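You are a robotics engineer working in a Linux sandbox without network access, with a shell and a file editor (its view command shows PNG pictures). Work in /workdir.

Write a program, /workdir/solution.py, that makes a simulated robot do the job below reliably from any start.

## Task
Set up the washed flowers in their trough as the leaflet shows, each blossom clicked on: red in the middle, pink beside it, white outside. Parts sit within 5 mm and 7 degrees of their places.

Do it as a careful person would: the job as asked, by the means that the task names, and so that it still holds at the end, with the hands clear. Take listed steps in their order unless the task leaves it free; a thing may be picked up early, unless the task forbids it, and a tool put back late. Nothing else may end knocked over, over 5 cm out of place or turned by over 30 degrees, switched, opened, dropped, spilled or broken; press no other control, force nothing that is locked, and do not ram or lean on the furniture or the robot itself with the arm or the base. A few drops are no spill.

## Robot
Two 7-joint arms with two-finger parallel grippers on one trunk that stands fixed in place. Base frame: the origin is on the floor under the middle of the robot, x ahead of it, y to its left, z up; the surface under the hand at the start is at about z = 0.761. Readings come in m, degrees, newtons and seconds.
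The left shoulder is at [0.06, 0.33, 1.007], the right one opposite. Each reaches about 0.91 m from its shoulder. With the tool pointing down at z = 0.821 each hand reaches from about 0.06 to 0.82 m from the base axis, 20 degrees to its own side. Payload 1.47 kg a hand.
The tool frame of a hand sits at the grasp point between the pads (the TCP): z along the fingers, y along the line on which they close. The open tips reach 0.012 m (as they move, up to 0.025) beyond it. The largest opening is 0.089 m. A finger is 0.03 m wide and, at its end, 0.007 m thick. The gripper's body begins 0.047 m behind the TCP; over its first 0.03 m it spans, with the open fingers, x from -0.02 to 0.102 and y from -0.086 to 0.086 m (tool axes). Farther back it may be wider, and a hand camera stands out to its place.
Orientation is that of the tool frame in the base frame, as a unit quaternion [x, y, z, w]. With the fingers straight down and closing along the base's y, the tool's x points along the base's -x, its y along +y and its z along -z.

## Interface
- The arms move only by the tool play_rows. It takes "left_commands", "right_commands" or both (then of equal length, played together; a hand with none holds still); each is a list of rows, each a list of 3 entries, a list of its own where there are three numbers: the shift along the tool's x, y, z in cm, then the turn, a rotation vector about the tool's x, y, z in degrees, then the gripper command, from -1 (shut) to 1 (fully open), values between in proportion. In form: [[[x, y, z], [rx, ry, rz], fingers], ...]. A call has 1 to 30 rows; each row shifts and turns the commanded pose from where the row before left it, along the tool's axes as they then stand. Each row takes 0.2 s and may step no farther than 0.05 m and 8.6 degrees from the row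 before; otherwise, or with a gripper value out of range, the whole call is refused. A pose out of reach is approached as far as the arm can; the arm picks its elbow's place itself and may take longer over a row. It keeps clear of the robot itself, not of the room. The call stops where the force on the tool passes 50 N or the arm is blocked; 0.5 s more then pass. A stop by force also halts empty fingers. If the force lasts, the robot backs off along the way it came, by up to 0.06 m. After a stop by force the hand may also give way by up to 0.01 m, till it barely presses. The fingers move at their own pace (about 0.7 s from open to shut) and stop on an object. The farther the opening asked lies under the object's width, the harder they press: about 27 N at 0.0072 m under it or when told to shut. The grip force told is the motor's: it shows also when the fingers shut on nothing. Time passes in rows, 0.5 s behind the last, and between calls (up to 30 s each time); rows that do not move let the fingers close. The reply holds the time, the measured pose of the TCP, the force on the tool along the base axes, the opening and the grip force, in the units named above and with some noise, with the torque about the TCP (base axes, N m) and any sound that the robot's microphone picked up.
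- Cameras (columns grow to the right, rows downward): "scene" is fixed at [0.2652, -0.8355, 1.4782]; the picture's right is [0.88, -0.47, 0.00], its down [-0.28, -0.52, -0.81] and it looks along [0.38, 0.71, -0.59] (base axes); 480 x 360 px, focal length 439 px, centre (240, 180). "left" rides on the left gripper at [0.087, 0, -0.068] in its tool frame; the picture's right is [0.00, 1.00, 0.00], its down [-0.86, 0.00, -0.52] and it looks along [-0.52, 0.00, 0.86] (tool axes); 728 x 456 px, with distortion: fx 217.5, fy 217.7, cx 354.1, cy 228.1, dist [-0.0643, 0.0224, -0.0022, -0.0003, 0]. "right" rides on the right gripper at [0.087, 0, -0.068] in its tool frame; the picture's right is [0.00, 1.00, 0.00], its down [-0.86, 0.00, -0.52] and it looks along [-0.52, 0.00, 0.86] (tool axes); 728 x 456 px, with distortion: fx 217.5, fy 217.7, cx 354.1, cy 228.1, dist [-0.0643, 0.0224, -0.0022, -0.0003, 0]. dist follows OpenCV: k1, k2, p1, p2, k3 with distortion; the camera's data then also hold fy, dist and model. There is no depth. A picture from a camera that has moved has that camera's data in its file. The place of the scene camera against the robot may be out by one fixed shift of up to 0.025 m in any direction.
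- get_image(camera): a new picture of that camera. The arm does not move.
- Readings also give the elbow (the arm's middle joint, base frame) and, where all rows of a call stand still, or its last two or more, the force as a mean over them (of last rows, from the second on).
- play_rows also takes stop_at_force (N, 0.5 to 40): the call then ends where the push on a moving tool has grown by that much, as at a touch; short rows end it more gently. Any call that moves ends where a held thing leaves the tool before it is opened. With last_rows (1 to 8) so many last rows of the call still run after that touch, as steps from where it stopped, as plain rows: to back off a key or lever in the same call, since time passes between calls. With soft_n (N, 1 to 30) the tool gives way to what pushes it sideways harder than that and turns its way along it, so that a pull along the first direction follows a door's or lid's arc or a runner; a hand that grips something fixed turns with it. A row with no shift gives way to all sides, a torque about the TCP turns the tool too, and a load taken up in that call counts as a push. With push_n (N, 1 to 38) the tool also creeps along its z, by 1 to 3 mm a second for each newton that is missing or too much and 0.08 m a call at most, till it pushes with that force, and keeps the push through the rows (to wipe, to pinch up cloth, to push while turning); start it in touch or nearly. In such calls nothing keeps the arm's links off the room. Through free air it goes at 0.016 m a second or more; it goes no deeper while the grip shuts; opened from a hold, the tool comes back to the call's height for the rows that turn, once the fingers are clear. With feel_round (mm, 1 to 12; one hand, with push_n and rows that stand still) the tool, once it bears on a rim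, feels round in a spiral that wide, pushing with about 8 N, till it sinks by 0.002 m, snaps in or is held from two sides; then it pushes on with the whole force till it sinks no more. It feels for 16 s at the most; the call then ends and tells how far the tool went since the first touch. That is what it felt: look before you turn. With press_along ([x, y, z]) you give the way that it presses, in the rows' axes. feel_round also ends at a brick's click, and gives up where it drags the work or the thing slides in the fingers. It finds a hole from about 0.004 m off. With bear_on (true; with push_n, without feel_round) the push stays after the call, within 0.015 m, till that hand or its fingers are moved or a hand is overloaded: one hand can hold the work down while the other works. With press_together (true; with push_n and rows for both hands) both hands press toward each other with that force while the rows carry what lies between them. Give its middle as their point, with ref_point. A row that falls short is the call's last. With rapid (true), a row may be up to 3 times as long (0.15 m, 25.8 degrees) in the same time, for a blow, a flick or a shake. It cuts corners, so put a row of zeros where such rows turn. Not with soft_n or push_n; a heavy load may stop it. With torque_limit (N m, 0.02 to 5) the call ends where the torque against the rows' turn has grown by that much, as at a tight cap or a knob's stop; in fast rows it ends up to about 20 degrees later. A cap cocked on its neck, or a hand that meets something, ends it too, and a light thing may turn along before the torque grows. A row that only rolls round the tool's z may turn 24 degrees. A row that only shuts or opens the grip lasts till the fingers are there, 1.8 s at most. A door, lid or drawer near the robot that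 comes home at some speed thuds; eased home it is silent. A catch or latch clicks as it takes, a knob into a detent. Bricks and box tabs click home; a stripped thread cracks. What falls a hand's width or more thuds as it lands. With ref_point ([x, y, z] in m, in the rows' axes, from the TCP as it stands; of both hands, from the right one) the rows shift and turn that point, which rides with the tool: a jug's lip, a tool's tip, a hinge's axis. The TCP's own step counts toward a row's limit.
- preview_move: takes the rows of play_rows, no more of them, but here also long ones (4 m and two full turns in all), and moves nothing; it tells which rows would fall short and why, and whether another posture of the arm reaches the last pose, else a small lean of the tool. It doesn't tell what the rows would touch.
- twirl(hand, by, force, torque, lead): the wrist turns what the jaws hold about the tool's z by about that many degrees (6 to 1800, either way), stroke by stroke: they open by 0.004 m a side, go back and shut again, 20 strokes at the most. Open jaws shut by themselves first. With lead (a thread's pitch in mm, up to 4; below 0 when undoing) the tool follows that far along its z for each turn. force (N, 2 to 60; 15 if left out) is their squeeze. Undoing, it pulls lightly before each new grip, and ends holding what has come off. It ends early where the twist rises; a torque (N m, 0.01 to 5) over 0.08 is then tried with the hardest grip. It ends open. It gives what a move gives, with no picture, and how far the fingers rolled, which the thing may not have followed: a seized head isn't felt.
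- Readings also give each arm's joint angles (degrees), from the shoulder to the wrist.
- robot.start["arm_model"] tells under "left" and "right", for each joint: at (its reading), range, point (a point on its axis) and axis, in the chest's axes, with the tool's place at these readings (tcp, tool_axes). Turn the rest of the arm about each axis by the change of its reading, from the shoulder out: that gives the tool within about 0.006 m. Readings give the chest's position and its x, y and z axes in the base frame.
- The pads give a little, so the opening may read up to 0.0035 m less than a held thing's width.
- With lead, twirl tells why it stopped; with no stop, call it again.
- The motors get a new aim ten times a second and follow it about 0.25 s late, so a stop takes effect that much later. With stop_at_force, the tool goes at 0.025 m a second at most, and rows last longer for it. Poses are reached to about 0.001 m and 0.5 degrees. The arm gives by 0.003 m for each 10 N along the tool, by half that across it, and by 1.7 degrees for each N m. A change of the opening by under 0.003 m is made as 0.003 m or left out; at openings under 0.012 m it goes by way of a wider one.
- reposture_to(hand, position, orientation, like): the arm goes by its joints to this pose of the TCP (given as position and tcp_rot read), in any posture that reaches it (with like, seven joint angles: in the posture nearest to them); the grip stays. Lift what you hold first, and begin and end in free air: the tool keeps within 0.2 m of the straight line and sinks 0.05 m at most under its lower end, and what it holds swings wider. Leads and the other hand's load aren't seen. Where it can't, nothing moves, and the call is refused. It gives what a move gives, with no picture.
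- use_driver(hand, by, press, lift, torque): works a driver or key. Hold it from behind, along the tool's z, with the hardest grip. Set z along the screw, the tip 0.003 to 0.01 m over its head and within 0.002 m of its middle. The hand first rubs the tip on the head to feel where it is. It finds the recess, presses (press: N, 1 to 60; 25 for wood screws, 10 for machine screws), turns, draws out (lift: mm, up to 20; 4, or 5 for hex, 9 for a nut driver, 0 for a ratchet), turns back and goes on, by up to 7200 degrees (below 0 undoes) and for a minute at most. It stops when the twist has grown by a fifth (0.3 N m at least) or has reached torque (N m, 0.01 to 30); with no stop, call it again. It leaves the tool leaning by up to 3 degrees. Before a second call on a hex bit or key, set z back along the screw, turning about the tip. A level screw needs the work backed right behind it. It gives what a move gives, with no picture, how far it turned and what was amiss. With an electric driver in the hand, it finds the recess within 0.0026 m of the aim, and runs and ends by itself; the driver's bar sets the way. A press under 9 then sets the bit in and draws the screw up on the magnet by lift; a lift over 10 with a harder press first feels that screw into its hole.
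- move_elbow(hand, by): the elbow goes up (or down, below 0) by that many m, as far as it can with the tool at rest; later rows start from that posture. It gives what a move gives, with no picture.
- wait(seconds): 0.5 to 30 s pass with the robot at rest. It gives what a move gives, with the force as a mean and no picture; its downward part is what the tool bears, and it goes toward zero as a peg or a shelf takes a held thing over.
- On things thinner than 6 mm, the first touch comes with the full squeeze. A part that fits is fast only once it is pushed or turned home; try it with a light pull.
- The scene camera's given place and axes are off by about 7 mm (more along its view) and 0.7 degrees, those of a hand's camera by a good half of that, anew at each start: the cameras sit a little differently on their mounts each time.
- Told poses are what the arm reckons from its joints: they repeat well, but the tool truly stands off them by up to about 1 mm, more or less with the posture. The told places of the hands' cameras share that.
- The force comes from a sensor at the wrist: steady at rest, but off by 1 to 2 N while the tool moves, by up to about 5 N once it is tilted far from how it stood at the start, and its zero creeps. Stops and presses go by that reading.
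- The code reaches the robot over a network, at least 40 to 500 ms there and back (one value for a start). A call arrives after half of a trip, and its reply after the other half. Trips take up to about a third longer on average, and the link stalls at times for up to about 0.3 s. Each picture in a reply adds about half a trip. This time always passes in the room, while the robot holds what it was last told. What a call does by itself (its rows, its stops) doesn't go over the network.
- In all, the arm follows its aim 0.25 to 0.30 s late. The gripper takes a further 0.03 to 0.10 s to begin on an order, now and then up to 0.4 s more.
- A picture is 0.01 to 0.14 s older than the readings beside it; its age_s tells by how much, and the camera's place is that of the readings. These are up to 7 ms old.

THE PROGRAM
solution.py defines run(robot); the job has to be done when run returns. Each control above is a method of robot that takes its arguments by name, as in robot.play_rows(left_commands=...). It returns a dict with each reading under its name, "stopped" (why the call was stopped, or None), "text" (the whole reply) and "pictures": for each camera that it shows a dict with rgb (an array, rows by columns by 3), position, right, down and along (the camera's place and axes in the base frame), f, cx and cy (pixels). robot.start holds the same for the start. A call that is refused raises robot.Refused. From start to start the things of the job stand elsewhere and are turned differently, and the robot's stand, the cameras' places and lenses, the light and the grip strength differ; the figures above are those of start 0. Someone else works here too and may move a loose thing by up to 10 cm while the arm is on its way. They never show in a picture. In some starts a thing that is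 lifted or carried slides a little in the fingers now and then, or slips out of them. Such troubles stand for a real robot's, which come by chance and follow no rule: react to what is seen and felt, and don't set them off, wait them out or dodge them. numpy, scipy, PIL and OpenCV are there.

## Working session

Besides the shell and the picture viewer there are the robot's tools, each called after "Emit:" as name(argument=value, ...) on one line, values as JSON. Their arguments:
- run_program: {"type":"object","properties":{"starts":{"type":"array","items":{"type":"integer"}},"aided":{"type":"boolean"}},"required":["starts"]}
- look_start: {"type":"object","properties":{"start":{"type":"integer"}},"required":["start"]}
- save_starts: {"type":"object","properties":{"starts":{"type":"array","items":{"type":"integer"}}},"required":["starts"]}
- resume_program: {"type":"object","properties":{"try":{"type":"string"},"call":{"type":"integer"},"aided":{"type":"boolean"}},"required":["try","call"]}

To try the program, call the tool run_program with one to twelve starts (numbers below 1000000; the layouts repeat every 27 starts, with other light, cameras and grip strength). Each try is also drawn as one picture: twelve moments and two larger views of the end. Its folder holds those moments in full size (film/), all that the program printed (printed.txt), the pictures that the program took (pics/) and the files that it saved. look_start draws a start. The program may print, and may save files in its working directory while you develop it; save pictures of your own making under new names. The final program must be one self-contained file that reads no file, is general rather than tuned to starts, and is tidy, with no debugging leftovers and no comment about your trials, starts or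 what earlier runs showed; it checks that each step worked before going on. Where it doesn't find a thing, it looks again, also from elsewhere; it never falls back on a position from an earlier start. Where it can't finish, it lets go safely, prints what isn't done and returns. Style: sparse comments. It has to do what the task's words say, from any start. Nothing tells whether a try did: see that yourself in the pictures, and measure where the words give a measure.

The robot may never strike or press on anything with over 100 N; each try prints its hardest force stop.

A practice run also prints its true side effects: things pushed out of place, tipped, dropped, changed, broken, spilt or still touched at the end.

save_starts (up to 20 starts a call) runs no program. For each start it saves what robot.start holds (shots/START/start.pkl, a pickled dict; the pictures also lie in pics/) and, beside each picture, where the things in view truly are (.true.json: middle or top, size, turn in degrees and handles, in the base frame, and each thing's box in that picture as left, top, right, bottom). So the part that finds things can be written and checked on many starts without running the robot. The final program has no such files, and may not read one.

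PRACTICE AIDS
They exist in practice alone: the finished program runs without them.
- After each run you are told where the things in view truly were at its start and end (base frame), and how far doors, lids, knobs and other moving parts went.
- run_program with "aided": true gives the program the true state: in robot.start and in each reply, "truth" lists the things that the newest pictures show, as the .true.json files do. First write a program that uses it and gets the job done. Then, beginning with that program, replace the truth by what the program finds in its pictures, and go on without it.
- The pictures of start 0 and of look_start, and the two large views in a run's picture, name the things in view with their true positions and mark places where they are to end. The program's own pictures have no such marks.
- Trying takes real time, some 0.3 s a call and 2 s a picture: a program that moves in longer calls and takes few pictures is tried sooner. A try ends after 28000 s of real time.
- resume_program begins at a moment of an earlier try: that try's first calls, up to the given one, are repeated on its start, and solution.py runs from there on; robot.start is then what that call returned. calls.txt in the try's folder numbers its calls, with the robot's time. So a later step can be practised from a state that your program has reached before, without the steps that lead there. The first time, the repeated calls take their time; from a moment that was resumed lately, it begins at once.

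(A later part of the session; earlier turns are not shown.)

```bash
cd /workdir && head -c 29000 src/60_job.py
```

```text
# ---------------------------------------------------------------- the job

def block(x, y, z):
    low, high = MM * np.transpose([x, y, z])
    return pose(position=(low + high) / 2), (high - low) / 2


SURFACE = 0.761
TROUGH_FLOOR = 6 * MM
STEM_SLIDE = 20 * MM  # a stem that is let go this far above its seat slides home by itself
FURNITURE = [
    block((-205, 700), (-700, 590), (-90, -8)), block((-185, 65), (-380, 380), (-8, 0)),  # table, board
    block((22.5, 27), (-92, 92), (0, 45)), block((-27, -22.5), (-92, 92), (0, 45)),  # trough
    block((-27, 27), (88, 92), (0, 45)), block((-27, 27), (-92, -88), (0, 45)),
    block((27, 34), (-65, 65), (0, 8)), block((-34, -27), (-65, 65), (0, 8)),  # its cleats
    block((-18, 18), (92, 99), (0, 8)), block((-18, 18), (-99, -92), (0, 8)),
    *[(pose(position=centre), half) for centre, half in RACKS],
    *[(pose(position=peg), np.array([3, 3, 5]) * MM) for peg in PEGS],
    block((82, 88), (-122, 153), (-8, 17)), block((82, 420), (147, 153), (-8, 17)),  # tray
    block((82, 420), (-122, -116), (-8, 17)), block((82, 420), (-122, 153), (-8, -4)),
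    block((160, 295), (-20, 120), (-8, 22)), block((330, 430), (-100, 0), (-8, 265)),  # cloth, bottle
    (pose(turn(Y, 20), (0.225, -0.36, 0.11)), np.array([0.085, 0.225, 0.15])),  # leaflet
    block((-400, 700), (605, 900), (-700, 1200))]  # wardrobe
DOME = np.array([turn(Z, heading) @ turn(Y, -rise) @ X for rise in range(8, 89, 10)
                 for heading in np.arange(0, 360, 12 / np.cos(np.radians(rise)))])
# Each is a spot on the bench, the camera's distance, and the tool's heading and lean.
SIGHTS = {"left": [((0, 0, 0.045), 0.2, 5, -8), ((-0.05, 0, 0.02), 0.26, 5, 30), ((-0.12, 0.2, 0), 0.29, 10, -10),
                   ((0.02, 0.2, 0), 0.29, 10, -10), ((-0.05, 0.33, 0), 0.29, 30, 0), ((-0.05, 0.3, 0), 0.29, -100, -5),
                   ((-0.05, 0.1, 0), 0.29, -80, 5)],
          "right": [((0, 0, 0.045), 0.2, -5, -8), ((-0.06, -0.28, 0.02), 0.28, -15, -10),
                    ((-0.08, -0.27, 0.02), 0.26, -70, 45), ((-0.06, -0.27, 0.02), 0.26, -20, 47),
                    ((-0.06, -0.25, 0.02), 0.26, 35, 47), ((-0.07, -0.25, 0.02), 0.27, 85, 47),
                    ((-0.05, -0.1, 0.02), 0.26, 80, 5), ((-0.08, -0.33, 0), 0.29, 140, -5)]}
PLACES = ["middle", "inner left", "inner right", "outer left", "outer right"]
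COLOURS = ["red", "pink", "pink", "white", "white"]
TRIES = 7


class Job:
    def __init__(self, robot):
        readings = dict(robot.start)
        self.arms = self.left, self.right = Arm(robot, "left", readings), Arm(robot, "right", readings)
        self.left.other, self.right.other = self.right, self.left
        self.bench = self.holder = self.origin = None
        self.loose, self.planted, self.crowned, self.decoys = [], {}, {}, []
        self.random = np.random.default_rng(0)
        self.setbacks = 0

    def world(self, *without):
        if self.bench is None:
            return Obstacles([block((250, 1400), (-1000, 1000), (0, 900)), block((700, 1400), (-1000, 1000), (0, 1050))])
        parts = [self.holder, *self.loose, *self.planted.values(), *self.crowned.values()]
        return Obstacles([(self.bench @ frame, half) for frame, half in FURNITURE],
                         [part.balls for part in parts if part and part not in without])

    def whim(self, *shape):
        """Noise that makes a repeated attempt differ from the one that failed."""
        return self.random.uniform(-1, 1, shape) * min(self.setbacks, 2) / 2

    # ------------------------------------------------------------ moving and looking

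    def go(self, arm, targets, costs=None):
        """Goes to the handiest of the targets, by default the earliest; False if none can be had."""
        world = self.world()
        joints, strain = arm.reachable(targets, world.plus(arm.other.space()))
        costs = strain + (0.15 * np.arange(len(targets)) if costs is None else costs)
        return any(arm.travel(targets[i], joints[i], world) for i in np.argsort(costs)[:5] if np.isfinite(costs[i]))

    def park(self, arm):
        side = 1 if arm is self.left else -1
        return self.go(arm, [pose(turn(Z, side * heading) @ DOWN, (0.42, side * 0.4, z))
                             for z in (1.04, 1.12) for heading in (50, 130, -70)])

    def approach(self, arm, reach):
        ends = [reach.joints, arm.kinematics.solve([reach.tool], [reach.joints], 10)[0][0]]
        crowded = Obstacles(groups=arm.other.balls()).gap(arm.balls(ends)).min() < 0.04
        if crowded or not arm.travel(reach.hover, reach.joints, self.world()):
            if not (self.park(arm.other) and arm.travel(reach.hover, reach.joints, self.world())):
                raise Setback(f"the {arm.side} arm has no clear way")
        deepest = shifted(reach.tool, -STEM_SLIDE * Z)
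        arm.claim = np.vstack([*arm.balls(ends), *moved_balls(np.array([deepest, raised(deepest, -0.05)]), BODY_BALLS)])

    def hiders(self, arm, *subjects):
        return self.world(*subjects).plus(moved_balls(arm.other.frame, hand_balls(arm.other.width)))

    def look(self, arm, *subjects):
        view = arm.look()
        view.hiders = self.hiders(arm, *subjects)
        return view

    def overlook(self, arm, spot, distance, heading, lean):
        heading += np.degrees(np.arctan2(self.bench[1, 0], self.bench[0, 0])) + 15 * self.whim()
        spot = apply(self.bench, spot + self.whim(3) * [0.05, 0.05, 0])
        targets = [viewpoint(spot, far * distance, heading + swerve, lean + more)
                   for far, more in ((1, 0), (1, 12), (1.3, 0), (1, 25), (1.3, 20), (1.7, 12)) for swerve in (0, 15, -15)]
        return [arm.look()] if self.go(arm, targets) else []

    def peer(self, arm, spots, axis, rises, earlier, subject):
        """Looks at the spots from close by, from a side about the axis that the earlier views have not had."""
        hiders, target, distance = self.hiders(arm, subject).padded(4 * MM), spots.mean(0), 0.17
        rise = np.degrees(np.arcsin(DOME @ axis))
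        costs = ((rise - np.clip(rise, *rises)) / 10) ** 2 + 2 * np.abs(DOME[:, 2] - 0.8) + self.whim(len(DOME))
        costs += [8 * hiders.hide(target + distance * way, spots).mean() for way in DOME]
        for view in earlier:
            costs += 3 * np.maximum(0, np.abs(unit(across(DOME, axis)) @ unit(across(view.position - target, axis))) - 0.45)
        world, eye = self.world().plus(arm.other.space()), inverse(axis_pose(LENS, SIGHT))
        for batch in np.split(np.argsort(costs)[:72], 6):
            options = [(costs[i] + 3 * (far - 1), axis_pose(target + far * distance * DOME[i], -DOME[i])
                        @ pose(turn(Z, roll)) @ eye) for i in batch for far in (1, 1.2, 1.45) for roll in range(0, 360, 40)]
            prices, tools = map(np.array, zip(*options))
            order = np.argsort(prices)
            clear = order[world.gap(moved_balls(tools[order], hand_balls(arm.width))) > 0.014][:100]
            if len(clear) and self.go(arm, tools[clear], prices[clear]):
                return self.look(arm, subject)
        raise Setback(f"the {arm.side} camera has no clear view")

    def inspect(self, arm, part, views=()):
        """Measures a part from two sides; False if it is not there."""
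        views = list(views)
        while True:
            if len(views) > 1:
                fit = part.refit(views)
                if pinned_down(fit):
                    part.frame = fit.frame
                    return True
                if len(views) > 3 or len(views) > 2 and not fit.views:
                    return False
            views.append(self.peer(arm, apply(part.frame, part.marks), part.frame[:3, 2], part.rises, views, part))

    # ------------------------------------------------------------ surveying

    def tour(self, arm, with_fingers=False):
        self.clear_hand(arm)
        self.clear_hand(arm.other)
        self.park(arm.other)
        arm.grip(SLIM_OPENING)
        views = self.overlook(arm, *SIGHTS[arm.side][0])
        if with_fingers:
            for opening in (FULL_OPENING, 0.02):
                arm.grip(opening)
                views.append(arm.look())
            arm.grip(SLIM_OPENING)
        return views + [view for sight in SIGHTS[arm.side][1:] for view in self.overlook(arm, *sight)]

    def get_bearings(self):
        self.bench = None
        self.park(self.right)
        spot = np.array([0.58, 0.12, SURFACE]) + self.whim(3) * [0.08, 0.15, 0]
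        self.go(self.left, [viewpoint(spot, 0.39, heading, lean) for lean in (5, 20) for heading in (5, 20)])
        self.bench = find_bench(self.left.look(), SURFACE)
        if self.bench is None:
            raise Setback("the trough was not found")
        tours = {arm: self.tour(arm, with_fingers=True) for arm in self.arms}
        for arm, views in tours.items():
            calibrate(arm, views)
            balance(arm, views, self.bench)
        views = [view for views in tours.values() for view in views if view.opening < 0.015]
        fit = Fit(self.bench, trough_outline, [view for view in views if norm(view.position - self.bench[:3, 3]) < 0.37],
                  "light", [6, 6, 8, 0, 0, 2])
        if not pinned_down(fit):
            raise Setback("the trough was not seen clearly")
        self.bench = fit.frame
        self.take_stock(views)

    def survey(self):
        self.take_stock(self.tour(self.left) + self.tour(self.right))

    def take_stock(self, views):
        """Finds the parts that are still loose."""
        self.loose = []
        for view in views:
            view.hiders = self.world()
        if not self.holder:
            self.spot_holder(views)
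            for view in views:
                view.hiders = self.world()
        rooms = {view: view.room(0.5) for view in views}
        for (view, room), part in product(rooms.items(), [*self.planted.values(), *self.crowned.values()]):
            view.blot(room, grown(part.balls, 2 * MM))
        floor = plan_grid(self.bench, (-0.3, 0.3), (-0.56, 0.58), 0, 4 * MM)
        if len(self.planted) < 5:
            cloud = cloud_of("stem_like", rooms, floor, np.r_[-4:50:5, 55:170:12] * MM)
            for stem in find_stems(rooms, cloud, 5 - len(self.planted)):
                slots = [slot for slot in range(5) if self.holder and self.stands_in(stem, slot)]
                self.planted.update({slot: PlantedStem(stem) for slot in slots})
                self.loose += [] if slots else [Stem(stem)]
        self.spot_blossoms(rooms, floor)

    def spot_holder(self, views):
        seated = Holder(self.holder_seat).refit(views)
        guess = find_holder(views, self.bench)
        if pinned_down(seated) and seated.support > 0.5 and self.is_seated(seated.frame):
            self.holder = Holder(seated.frame)
        elif guess is not None:
            self.loose.append(Holder(Holder(guess).refit(views).frame))

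    def spot_blossoms(self, rooms, floor):
        def doubt(entry):
            return sum(0.4 for decoy in self.decoys if norm(decoy - along(entry[1], 20)) < 0.025) - entry[0]

        wanted, found = [colour for slot, colour in enumerate(COLOURS) if slot not in self.crowned], []
        for score, frame in sorted(find_blossoms(rooms, floor, self.world()), key=doubt):
            colour = petal_colour(frame, rooms)
            apart = all(norm(along(frame, 20) - along(other.frame, 20)) > 0.032 for other in found)
            if score > 0.75 and apart and colour in wanted:
                wanted.remove(colour)
                found.append(Blossom(frame, colour))
        self.loose += found

    # ------------------------------------------------------------ planning

    def plan_to(self, goals, part, styles, arms, slack):
        """The cheapest way to bring the part to one of the goals, the earlier the better."""
        world, best = self.world(part), Plan()
        for arm in sorted(arms, key=lambda arm: norm(part.frame[:3, 3] - arm.kinematics.points[0])):
            for cost, variants in sorted(styles, key=lambda style: style[0]):
                cost += 1 + self.whim()
                pick = best_reach(arm, part, part.frame, variants, world, slack=slack) if cost + 1 < best.cost else Reach()
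                for rank, goal in enumerate(goals):
                    if cost + pick.cost + rank < best.cost:
                        put = best_reach(arm, part, goal, [(0, pick.grip)], world, part.lead)
                        best = cheapest([best, Plan(cost + pick.cost + rank + put.cost, part, arm, pick, put, slack)])
        return best

    def free_places(self, part):
        """For each way that the part can rest, the roomiest place in front of the trough."""
        things = self.world(part)
        things.boxes = things.boxes[2:]
        spots = np.array(list(product((-0.135, -0.11, -0.085), np.arange(-0.3, 0.31, 0.03))))
        places = []
        for rank, rest in enumerate(part.rests):
            frames = np.array([self.bench @ flat_pose(x, y, 0, 0) @ rest for x, y in spots])
            room = things.gap(moved_balls(frames, part.shape))
            costs = 0.3 * rank + 3 * np.abs(frames[:, 1, 3]) - 100 * np.minimum(room, 0.04) + self.whim(len(spots))
            if room[costs.argmin()] > 5 * MM:
                places.append((costs.min(), frames[costs.argmin()]))
        return [frame for _, frame in sorted(places, key=lambda place: place[0])]

    def plan_aside(self, part, arms, slack):
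        plan = self.plan_to(self.free_places(part), part, part.rough_styles, arms, slack)
        plan.aside = True
        return plan

    def choose(self, parts, goal):
        """A plan for one of the parts, or for moving aside a part that is awkward or in the way."""
        covers = {part: [other for other in self.loose if isinstance(other, Stem) and other is not part
                         and part.lies_under(other)] for part in parts}
        free = [part for part in parts if not covers[part]]
        covered = [part for part in parts if covers[part]]
        on_top = [other for other in self.loose if other not in parts and any(other in c for c in covers.values())]
        beside = [other for other in self.loose if other not in parts
                  and Obstacles(groups=[part.balls for part in parts]).gap(other.balls) < 0.03]
        for slack, (fitting, moving) in product((0, 2, 5), ((free, free + on_top), (covered, covered + beside))):
            plan = cheapest(self.plan_to([goal], part, part.styles, self.arms, slack) for part in fitting)
            if not plan.part:
                plan = cheapest(self.plan_aside(part, self.arms, slack) for part in moving)
            if plan.part:
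                return plan
        raise Setback(f"the {parts[0].name} cannot be gripped")

    # ------------------------------------------------------------ handling

    def fetch(self, name, goal):
        """Picks up a loose part of that name and holds it over the goal; gives the arm."""
        for _ in range(4):
            if not any(part.name == name for part in self.loose):
                self.survey()
            parts = [part for part in self.loose if part.name == name]
            if not parts:
                raise Setback(f"no {name} was found")
            plan = self.choose(parts, goal)
            part, arm = plan.part, plan.arm
            if Obstacles(groups=arm.other.balls()).gap(part.balls) < 0.15:
                self.park(arm.other)
            arm.grip(min(part.opening, 0.03))
            if not self.inspect(arm, part):
                self.decoys.append(along(part.frame, 20))
                raise Setback(f"the {part.name} is not where it was seen")
            planner = partial(self.plan_aside, part) if plan.aside else partial(self.plan_to, [goal], part, part.styles)
            plan = planner([arm], plan.slack + 1)
            if plan.part:
                self.take(arm, part, plan.pick)
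                self.approach(arm, plan.put)
                if not plan.aside:
                    return arm
                self.set_down(arm, plan.put)
        raise Setback(f"the {name} could not be picked up")

    def take(self, arm, part, pick):
        arm.grip(part.opening)
        self.approach(arm, pick)
        if not part.shown_in(self.look(arm, part)):
            raise Setback(f"the {part.name} is no longer under the hand")
        arm.line(pick.tool, 4 * MM, stop_at_force=7)
        if norm(arm.frame[:3, 3] - pick.tool[:3, 3]) < 5 * MM:
            arm.grip(0)
        if not part.widths[0] < arm.width < part.widths[1]:
            arm.grip(part.opening)
            arm.line(pick.hover, 0.01)
            raise Setback(f"the fingers did not get hold of the {part.name}")
        self.loose.remove(part)
        arm.hold(part, part.frame)
        self.origin = Reach(0, arm.aim, shifted(arm.aim, 0.07 * Z), pick.joints)
        arm.line(self.origin.hover, 0.01)

    def let_go(self, arm):
        part, arm.held.frame = arm.held, arm.load
        arm.held = None
        arm.grip(part.opening)
        arm.line(raised(arm.aim, -0.05), 0.01)
        arm.claim = np.zeros((0, 4))
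        return part

    def set_down(self, arm, put):
        arm.line(shifted(put.tool, -2 * MM * Z), 3 * MM, stop_at_force=4)
        self.loose.append(self.let_go(arm))

    def recover(self):
        """Puts down whatever is held and lifts the hands clear."""
        for arm in self.arms:
            arm.claim = np.zeros((0, 4))
            for _ in range(2):
                try:
                    self.clear_hand(arm)
                    break
                except Setback as setback:
                    print(f"While clearing the {arm.side} hand, {setback}.")

    def clear_hand(self, arm):
        arm.check_hold()
        if arm.held:
            part, variants = arm.held, [(0, inverse(arm.grasp))]
            puts = (best_reach(arm, part, place, variants, self.world(), part.lead) for place in self.free_places(part))
            put = next((put for put in puts if np.isfinite(put.cost)), self.origin)
            self.approach(arm, put)
            self.set_down(arm, put)
        elif arm.opening == 0:
            arm.grip(0.02)
            arm.line(raised(arm.aim, -0.05), 0.01)

    # ------------------------------------------------------------ fitting

    def align(self, arm, base, goal, measure, spots, rises, gap):
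        """Lines the held part up `gap` over its seat, both as the cameras see them; gives that seat.

        `measure(held frame, base frame, views)` fits the held part and the thing that takes it."""
        subject, base = (base, base.frame) if isinstance(base, Part) else (None, base)
        seat, watchers = inverse(base) @ goal, [] if isinstance(arm.held, Blossom) else [arm]
        for again in range(3):
            views, fits = [self.look(watcher, subject) for watcher in watchers + [arm.other][:again]], ()
            while len(views) < 2 or not pinned_down(*(fits := measure(arm.load, base, views))):
                if len(views) > 4:
                    raise Setback(f"the {arm.held.name} and its seat were not seen clearly")
                views.append(self.peer(arm.other, spots, goal[:3, 2], rises, views, subject))
                arm.check_hold()
            sound = [view for view in fits[0].views if view in fits[1].views]
            held, base = (fit.frame for fit in (fits if sound == views else measure(arm.load, base, sound)))
            arm.hold(arm.held, held)
            shift, twist = step_between(held, raised(base @ seat, gap))
            if norm(twist) > 25:
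                raise Setback(f"the {arm.held.name} has turned in the fingers")
            arm.carry(raised(base @ seat, max(gap, gap - shift[2])), 4 * MM)
            arm.carry(raised(base @ seat, gap), 4 * MM)
            if norm(shift[:2]) < (2 if watchers else 6) * MM and norm(twist) < 6:
                break
        return base @ seat

    def lower(self, arm, seat, height):
        """Lowers the held part toward its seat until it touches; gives its height over the seat."""
        arm.carry(raised(seat, height), 1.4 * MM, stop_at_force=4)
        return step_between(seat, arm.load)[0][2]

    @property
    def holder_seat(self):
        return raised(self.bench, TROUGH_FLOOR)

    def is_seated(self, holder):
        return norm(holder[:3, 3] - self.holder_seat[:3, 3]) < 5 * MM and angle(holder[:3, 2], Z) < 3

    def stem_seat(self, slot):
        return self.holder.frame @ raised(axis_pose(MOUTHS[slot], TUBE_AXES[slot]), -BORE_DEPTH)

    def stands_in(self, stem, slot):
        return norm(along(stem, 40, 160) - along(self.stem_seat(slot), 40, 160), axis=1).max() < 0.01

    def seat_holder(self):
        def measure(holder, bench, views):
            fit = Fit(holder, holder_outline, views, "dark", [4, 4, 4, 4, 4, 4], 0.06)
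            hiders = Obstacles(groups=[moved_balls(fit.frame, HOLDER_BALLS)])
            return fit, Fit(bench, trough_outline, views, "light", [1.5, 1.5, 1.5, 0, 0, 0.5], 0.045, hiders)

        arm = self.fetch("holder", self.holder_seat)
        goal = raised(arm.load, -Holder.lead)
        spots = apply(goal, border(0.045 * Z, TROUGH, 0)[::12])
        for _ in range(3):
            seat = self.align(arm, self.bench, goal, measure, spots, (30, 50), 0.046)
            if self.lower(arm, seat, -3 * MM) < 6 * MM or self.lower(arm, seat, -3 * MM) < 6 * MM:
                break
            arm.carry(raised(seat, 0.052), 5 * MM)
        else:
            raise Setback("the holder does not go into the trough")
        holder = self.let_go(arm)
        holder.frame = self.holder_seat
        self.loose.append(holder)
        if not (self.inspect(arm, holder, [self.look(a, holder) for a in self.arms]) and self.is_seated(holder.frame)):
            raise Setback("the holder does not sit in the trough")
        self.holder = self.loose.pop()

    def plant(self, slot):
        def measure(stem, holder, views):
            return (Fit(stem, partial(foot_outline, top=45), views, "green", [4, 4, 6, 5, 5, 0], 0.035),
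                    Fit(holder, holder_outline, views, "dark", [1.5, 1.5, 1.5, 0.4, 0.4, 0.6], 0.06))

        arm = self.fetch("stem", raised(self.stem_seat(slot), STEM_SLIDE))
        goal = raised(arm.load, -Stem.lead - STEM_SLIDE)
        for _ in range(3):
            seat = self.align(arm, self.holder, goal, measure, along(goal, *range(34, 80, 6)), (10, 30), 0.047)
            height = self.lower(arm, seat, STEM_SLIDE)
            if height > 0.028:
                arm.feel(-seat[:3, 2], 3, 8)
                height = self.lower(arm, seat, STEM_SLIDE)
            if height < 0.028:
                break
            arm.carry(raised(seat, 0.055), 5 * MM)
        else:
            raise Setback("the stem does not go into its tube")
        self.lower(arm, seat, next((h for h in np.arange(0, height, 2 * MM) if self.world().gap(moved_balls(
            raised(seat, h) @ inverse(arm.grasp), hand_balls(Stem.opening))) > 2 * MM), height))
        self.let_go(arm)
        stem = PlantedStem(self.stem_seat(slot))
        self.loose.append(stem)
        if not (self.inspect(arm, stem, [self.look(a, stem) for a in self.arms]) and self.stands_in(stem.frame, slot)):
            raise Setback("the stem does not stand in its tube")
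        self.planted[slot] = self.loose.pop()

    def crown(self, slot):
        def measure(blossom, stem, views):
            fit = Fit(blossom, socket_outline, views, "green", [4, 4, 4, 6, 6, 0], 0.01)
            hiders = Obstacles(groups=[moved_balls(fit.frame, BLOSSOM_BALLS)])
            return fit, Fit(stem, pin_outline, views, "green", [2.5, 2.5, 1.5, 0, 0, 0], hiders=hiders)

        stem = self.planted[slot]
        arm = self.fetch(f"{COLOURS[slot]} blossom", raised(stem.frame, STEM_LENGTH - PIN_LENGTH))
        goal, arm.heard = raised(arm.load, -Blossom.lead), ""
        for _ in range(3):
            seat = self.align(arm, stem, goal, measure, along(goal, -6, 2, 10, 18, 26, 34), (-15, 12), 0.018)
            on_pin = self.lower(arm, seat, -3 * MM) < 6 * MM
            for force in (20, 35):
                if "snap" not in arm.heard and (on_pin or force == 20):
                    arm.feel(-seat[:3, 2], 1 if on_pin else 4, force)
                    on_pin = step_between(seat, arm.load)[0][2] < 6 * MM
            if "snap" in arm.heard:
                break
            arm.carry(raised(seat, 0.024), 4 * MM)
        else:
            raise Setback("the blossom does not click on")
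        arm.carry(raised(seat, step_between(seat, arm.load)[0][2]), 2 * MM)
        self.crowned[slot] = self.let_go(arm)

    # ------------------------------------------------------------ the whole

    def steps_left(self):
        steps = [("holder in the trough", self.seat_holder)] * (not self.holder)
        steps += [(f"{PLACES[slot]} stem", partial(self.plant, slot)) for slot in range(5) if slot not in self.planted]
        return steps + [(f"{PLACES[slot]} {COLOURS[slot]} blossom", partial(self.crown, slot))
                        for slot in range(5) if slot not in self.crowned]

    def work(self):
        oriented = False
        while self.steps_left() and self.setbacks < TRIES:
            try:
                if not oriented:
                    self.get_bearings()
                    oriented = True
                elif self.setbacks:
                    self.survey()
                for name, step in self.steps_left()[:1]:
                    step()
                    print(f"Done: {name}.")
                self.setbacks = 0
            except Setback as setback:
                print(f"Setback: {setback}.")
                self.setbacks += 1
                self.recover()

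    def withdraw(self):
        for arm in self.arms * 2:
            try:
                self.park(arm)
            except Setback as setback:
                print(f"While withdrawing, {setback}.")


def run(robot):
    job = Job(robot)
    job.work()
    job.withdraw()
    left = [name for name, _ in job.steps_left()]
    print(f"Not done: {', '.join(left)}." if left else "The flowers are set up.")
```

```bash
cd /workdir && cat src/30_view.py src/35_calib.py
```

```text
# ---------------------------------------------------------------- pictures

FIXED_POINT = 4096


def compact(image):
    return np.round(image * FIXED_POINT).astype(np.int16)


def sample(image, pixels):
    pixels = np.asarray(pixels, np.float32)
    flat = pixels.reshape(-1, 2)
    padded = np.vstack([flat, np.zeros((-len(flat) % 512, 2), np.float32)]).reshape(-1, 512, 2)
    values = cv2.remap(image, padded, None, cv2.INTER_LINEAR, borderMode=cv2.BORDER_REPLICATE)
    values = values.reshape(-1, *image.shape[2:])[:len(flat)].reshape(pixels.shape[:-1] + image.shape[2:])
    return values / np.float32(FIXED_POINT if image.dtype == np.int16 else 1)


def blurred(image, sigma):
    return cv2.GaussianBlur(np.asarray(image, np.float32), (0, 0), sigma)


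def ramp(values, low, high):
    return np.clip((values - low) / (high - low), 0, 1)


class View:
    """One picture of a hand camera."""

    def __init__(self, picture, arm):
        self.arm, self.opening = arm, arm.width
        self.rgb = np.ascontiguousarray(picture["rgb"], np.uint8)
        axes = np.column_stack([picture["right"], picture["down"], picture["along"]])
        self.told = pose(Rotation.from_matrix(axes).as_matrix(), picture["position"])
        self.mount = inverse(arm.frame) @ self.told
        self.hiders = Obstacles()
        self.focal = np.array([picture["f"], picture.get("fy", picture["f"])])
        self.centre = np.array([picture["cx"], picture["cy"]]) - 0.5
        self.distortion = np.array(picture.get("dist", np.zeros(5)), float)

    @property
    def frame(self):
        return self.told @ self.arm.lens_fix

    @property
    def tool(self):
        return self.told @ inverse(self.arm.mount)

    @property
    def position(self):
        return self.frame[:3, 3]

    def project(self, points):
        local = apply(inverse(self.frame), points)
        x, y = np.moveaxis(np.clip(local[..., :2] / np.maximum(local[..., 2:], 1e-6), -3, 3), -1, 0)
        k1, k2, p1, p2, k3 = self.distortion
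        r = x * x + y * y
        gain = 1 + r * (k1 + r * (k2 + r * k3))
        bent = np.stack([x * gain + 2 * p1 * x * y + p2 * (r + 2 * x * x),
                         y * gain + 2 * p2 * x * y + p1 * (r + 2 * y * y)], -1)
        return np.where(r[..., None] < 4.5, bent * self.focal + self.centre, -1e3)

    def bearings(self, pixels):
        flat = (np.asarray(pixels, float).reshape(-1, 1, 2) - self.centre) / self.focal
        flat = cv2.undistortPoints(flat, np.eye(3), self.distortion)[:, 0]
        return unit(np.column_stack([flat, np.ones(len(flat))]))

    def rays(self, pixels):
        return self.bearings(pixels) @ self.frame[:3, :3].T

    def at(self, channel, points):
        return sample(getattr(self, channel), self.project(points))

    def shows(self, points):
        return (self.at("clear", points) > 0.99) & ~self.hiders.hide(self.position, points)

    def forget_colours(self):
        for name, member in vars(View).items():
            if isinstance(member, cached_property):
                vars(self).pop(name, None)

    def contrast(self, kind, pixels, normals):
        """How strongly a light, dark, black or green thing ends at the pixels."""
        inside, outside = pixels - normals, pixels + normals
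        if kind == "green":
            change = norm(sample(self.tones, inside) - sample(self.tones, outside), axis=-1)
            return change / 2 * sample(self.stem_like, inside - unit(normals))
        change = sample(self.light, inside) - sample(self.light, outside)
        return change * {"light": 1, "dark": -1, "black": -0.25}[kind]

    @cached_property
    def clear(self):
        """One where the picture is not taken up by the camera's own hand."""
        mask = np.pad(compact(np.ones(np.subtract(self.rgb.shape[:2], 4))), 2)
        self.blot(mask, moved_balls(self.tool, grown(finger_balls(self.opening), MM)))
        mask[max(0, round(self.project(apply(self.tool, (0.023, 0, -0.045)))[1])):] = 0
        return mask

    def room(self, farthest):
        """For each pixel, how far the camera sees before a known thing or its own hand."""
        height, width = self.clear.shape
        pixels = np.stack(np.meshgrid(np.arange(1.5, width, 4), np.arange(1.5, height, 4)), -1)
        ranges = self.hiders.ranges(self.position, self.rays(pixels)).reshape(pixels.shape[:2])
        return cv2.resize(compact(np.minimum(ranges, farthest)), (width, height)) * (self.clear > 0)

    def blot(self, image, balls):
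        for ball, pixel in zip(balls, self.project(balls[:, :3])):
            size = self.focal[0] * ball[3] / max(apply(inverse(self.frame), ball[:3])[2], 0.01)
            cv2.circle(image, (round(pixel[0]), round(pixel[1])), round(size), 0, -1)

    @cached_property
    def light(self):
        return compact(np.log(blurred(self.rgb.mean(2), 0.6) + 25))

    @cached_property
    def tones(self):
        return compact(np.log(blurred(self.rgb, 0.6) / self.arm.tint + 8))

    def mix(self, red, green, blue):
        return cv2.transform(self.tones.astype(np.float32), np.array([[red, green, blue]]) / FIXED_POINT)

    @property
    def green(self):
        return self.mix(-0.5, 1, -0.5)

    @property
    def warm(self):
        return self.mix(1, 0, -1)

    @cached_property
    def stem_like(self):
        """High on stems and blossom sockets, low on the bluer holder."""
        lime = np.minimum(np.minimum(self.mix(0, 1, -1), 1.6 * self.green), self.mix(-5, 5, 0) + 0.3)
        return compact(ramp(lime, 0.22, 0.42) * ramp(self.warm, -0.15, 0.05))

    @cached_property
    def petal_like(self):
        """High on rosy colours, and on grey that is broken up by folds."""
        folds, green = blurred(np.abs(blurred(self.light, 0.7) - blurred(self.light, 3)), 2.5) / FIXED_POINT, self.green
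        grey = ramp(-green, -0.1, -0.05) * ramp(-np.abs(self.warm), -0.4, -0.25)
        return compact(np.maximum(ramp(-green, 0.1, 0.2), 0.9 * grey * ramp(folds, 0.01, 0.028)))

    @cached_property
    def holder_like(self):
        return compact(ramp(blurred(self.green, 1), 0.05, 0.14) * ramp(-blurred(self.warm, 1), -0.35, -0.2))


def edge(a, b, outward, count):
    """Points of a straight edge, each with its tangent and its outward direction."""
    points = np.linspace(a, b, count)
    return np.stack(np.broadcast_arrays(points, unit(points[-1] - points[0]), unit(outward)), 1)


def moved_edges(frame, edges):
    return edges @ frame[:3, :3].T + np.outer([1, 0, 0], frame[:3, 3])


class Tracing:
    """The edges of a thing at a guessed frame, as one view would show them."""

    def __init__(self, view, frame, edges, kind):
        self.view, self.frame, self.kind = view, frame, kind
        self.points = apply(inverse(frame), edges[:, 0])
        pixels = view.project(edges[:, 0])
        normals = unit(view.project(edges[:, 0] + MM * edges[:, 1]) - pixels)[:, ::-1] * [1, -1]
        outward = view.project(edges[:, 0] + MM * edges[:, 2]) - pixels
        self.normals = normals * np.sign((outward * normals).sum(1))[:, None]

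    def pixels(self, steps):
        return self.view.project(apply(nudged(self.frame, steps), self.points))

    def match(self, steps, width):
        return np.tanh(self.view.contrast(self.kind, self.pixels(steps), width * self.normals).clip(0) / 0.15).sum(-1)

    def find(self, step, reach):
        """Looks across each edge for its true place; returns how far each find is trusted."""
        offsets = np.arange(-reach - 0.5, reach + 0.51, 0.5)
        pixels, normals = self.pixels(step), self.normals[:, None]
        fall = self.view.contrast(self.kind, pixels[:, None] + offsets[:, None] * normals, normals)
        peaks = (fall[:, 1:-1] >= fall[:, :-2]) & (fall[:, 1:-1] >= fall[:, 2:])
        best = 1 + (peaks * fall[:, 1:-1] * (1 - 0.5 * (offsets[1:-1] / reach) ** 2)).argmax(1)
        before, peak, after = (fall[np.arange(len(best)), best + i] for i in (-1, 0, 1))
        fine = np.clip((after - before) / np.maximum(2 * (2 * peak - before - after), 1e-9), -1, 1)
        self.found = pixels + (offsets[best] + fine / 2)[:, None] * self.normals
        return ((peak > 0.04) & (peak >= before) & (peak >= after)) * np.minimum(1, peak / 0.15)

    def misses(self, steps):
        return ((self.pixels(steps) - self.found) * self.normals).sum(-1)


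def fit_tracings(tracings, spread, reaches=(3, 2, 1.5)):
    """The step, of about `spread` at most, that fits the tracings best, and the share of each that fits."""
    spread, random = np.maximum(spread, 1e-3), np.random.default_rng(0)
    count, steps = sum(len(t.points) for t in tracings), np.zeros((12, 6))
    for scale, width in ((1, 2.5), (0.5, 2.5), (0.25, 2), (0.12, 1.5), (0.06, 1.2)):
        steps = np.vstack([steps, np.repeat(steps, 45, 0) + scale * spread * random.normal(size=(540, 6))])
        scores = sum(t.match(steps, width) for t in tracings) / count - 0.006 * ((steps / spread) ** 2).sum(1)
        steps = steps[np.argsort(-scores)[:12]]
    step, prior = steps[0], np.diag(spread ** -2)
    for reach in reaches:
        trusts = [t.find(step, reach) for t in tracings]
        miss = np.hstack([t.misses(step) for t in tracings])
        slope = (np.hstack([t.misses(step + 0.01 * np.eye(6)) for t in tracings]) - miss).T / 0.01
        trust, change = np.hstack(trusts) * (np.abs(slope).max(1) < 100), np.zeros(6)
        for scale in (1, 0.6, 0.4, 0.4):
            weighted = slope.T * trust / (1 + ((miss + slope @ change) / max(1, scale * reach)) ** 2) ** 2
            change = -np.linalg.solve(weighted @ slope + prior, weighted @ miss + prior @ step)
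        step = step + change
    return step, [(np.abs(t.misses(step)) < 1.2) & (trust > 0) for t, trust in zip(tracings, trusts)]


class Fit:
    """A thing's pose refined against its outline in several views.

    `support` is the share of the outline that fits, and `views` are those that bear it out."""

    def __init__(self, guess, outline, views, kind, spread, pivot=0.0, hiders=Obstacles()):
        centre, tracings = raised(guess, pivot), []
        for view in views:
            edges = outline(guess, view)
            if len(edges):
                edges = edges[view.shows(edges[:, 0]) & ~hiders.hide(view.position, edges[:, 0])]
            if len(edges) >= 6:
                tracings.append(Tracing(view, centre, edges, kind))
        step, seen = fit_tracings(tracings, spread) if tracings else (np.zeros(6), [])
        self.frame = raised(nudged(centre, step), -pivot)
        self.support = np.hstack(seen + [False]).mean()
        self.views = [t.view for t, fits in zip(tracings, seen) if fits.mean() > 0.4 and fits.sum() >= 6]


def pinned_down(*fits):
    """Whether two views from different sides bear out all the fits."""
    frame = fits[0].frame
    sights = [unit(across(view.position - frame[:3, 3], frame[:3, 2]))
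              for view in fits[0].views if all(view in fit.views for fit in fits)]
    return any(abs(a @ b) < 0.87 for a, b in combinations(sights, 2))


# ---------------------------------------------------------------- camera calibration

def finger_outline(opening):
    tip, half, edges = tip_reach(opening) / MM, opening / 2 / MM, []
    for side in (-1, 1):
        pad, back = side * (half + 0.3), side * (half + 6.65)
        edges += [edge((16, back, tip - 4), (16, back, tip - 13), side * Y, 6),
                  edge((14.7, pad + side * 2.4, tip - 1.35), (14.7, pad + side * 4.7, tip - 1.35), X + Z, 4),
                  edge((10, pad, tip - 1.1), (-10, pad, tip - 1.1), -side * Y, 10),
                  edge((-14.7, pad, tip - 6), (-14.7, pad, tip - 30), -side * Y, 10)]
    return np.vstack(edges) * [[MM], [1], [1]]


def matched_bearings(views):
    sift, features, pairs = cv2.SIFT_create(1200, contrastThreshold=0.012), [], []
    for view in views:
        points, marks = sift.detectAndCompute(view.rgb.mean(2).astype(np.uint8), np.uint8(view.clear > 0))
        if len(points) > 10:
            features.append((view, view.bearings([np.subtract(p.pt, 0.25) for p in points]), marks))
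    for (first, a, marks_a), (second, b, marks_b) in combinations(features, 2):
        matches = [(m.queryIdx, m.trainIdx) for m, rival in cv2.BFMatcher().knnMatch(marks_a, marks_b, k=2)
                   if m.distance < 0.8 * rival.distance]
        if len(matches) > 5 and norm(first.position - second.position) > 0.03:
            i, j = np.transpose(matches)
            pairs.append((first, a[i], second, b[j]))
    return pairs


def calibrate(arm, views):
    """Finds how the camera sits on its mount: its place from the fingers, its turn from the scene."""
    mount = arm.mount
    arm.lens_fix = np.eye(4)
    step, seen = fit_tracings([Tracing(view, view.frame, moved_edges(view.tool, finger_outline(view.opening)), "black")
                               for view in views if view.opening > 0.015], [4, 4, 8, 0.3, 0.3, 0.3], (12, 6, 3, 2))
    if np.hstack(seen).mean() < 0.6:
        raise Setback(f"the {arm.side} camera does not show its fingers clearly")
    arm.lens_fix = inverse(nudged(np.eye(4), step))
    pivot = pose(position=apply(inverse(mount @ arm.lens_fix), (0.005, 0, 0.008)))
    pairs = matched_bearings(views)

    def turned(twist):
        return arm.lens_fix @ nudged(pivot, [0, 0, 0, *twist]) @ inverse(pivot)

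    def misses(twist):
        fix, out = turned(twist), []
        for first, a, second, b in pairs:
            one, two = first.told @ fix, second.told @ fix
            a, b, base = a @ one[:3, :3].T, b @ two[:3, :3].T, unit(two[:3, 3] - one[:3, 3])
            out.append(first.focal[0] * (np.cross(base, a) * b).sum(1)
                       / np.hypot(norm(np.cross(base, a), axis=1), norm(np.cross(base, b), axis=1)))
        return np.concatenate(out + [2 * twist])

    twist = np.zeros(3)
    for gate, scale in ((5, 1.5), (2, 0.5)):
        near = np.abs(misses(twist)) < gate
        twist = least_squares(lambda t: misses(t)[near], twist, loss="cauchy", f_scale=scale).x
    arm.lens_fix = turned(twist)


def balance(arm, views, bench):
    """Takes the grey board as the camera's neutral colour."""
    spots = apply(bench, [(x, y, 0) for x in np.linspace(-0.17, 0.05, 15) for y in np.linspace(-0.36, 0.36, 45)])
    colours = np.vstack([view.at("rgb", spots)[view.at("clear", spots) > 0.99] for view in views]) + 1
    arm.tint = np.median(colours / colours.mean(1, keepdims=True), 0).astype(np.float32)
    for view in views:
        view.forget_colours()
```

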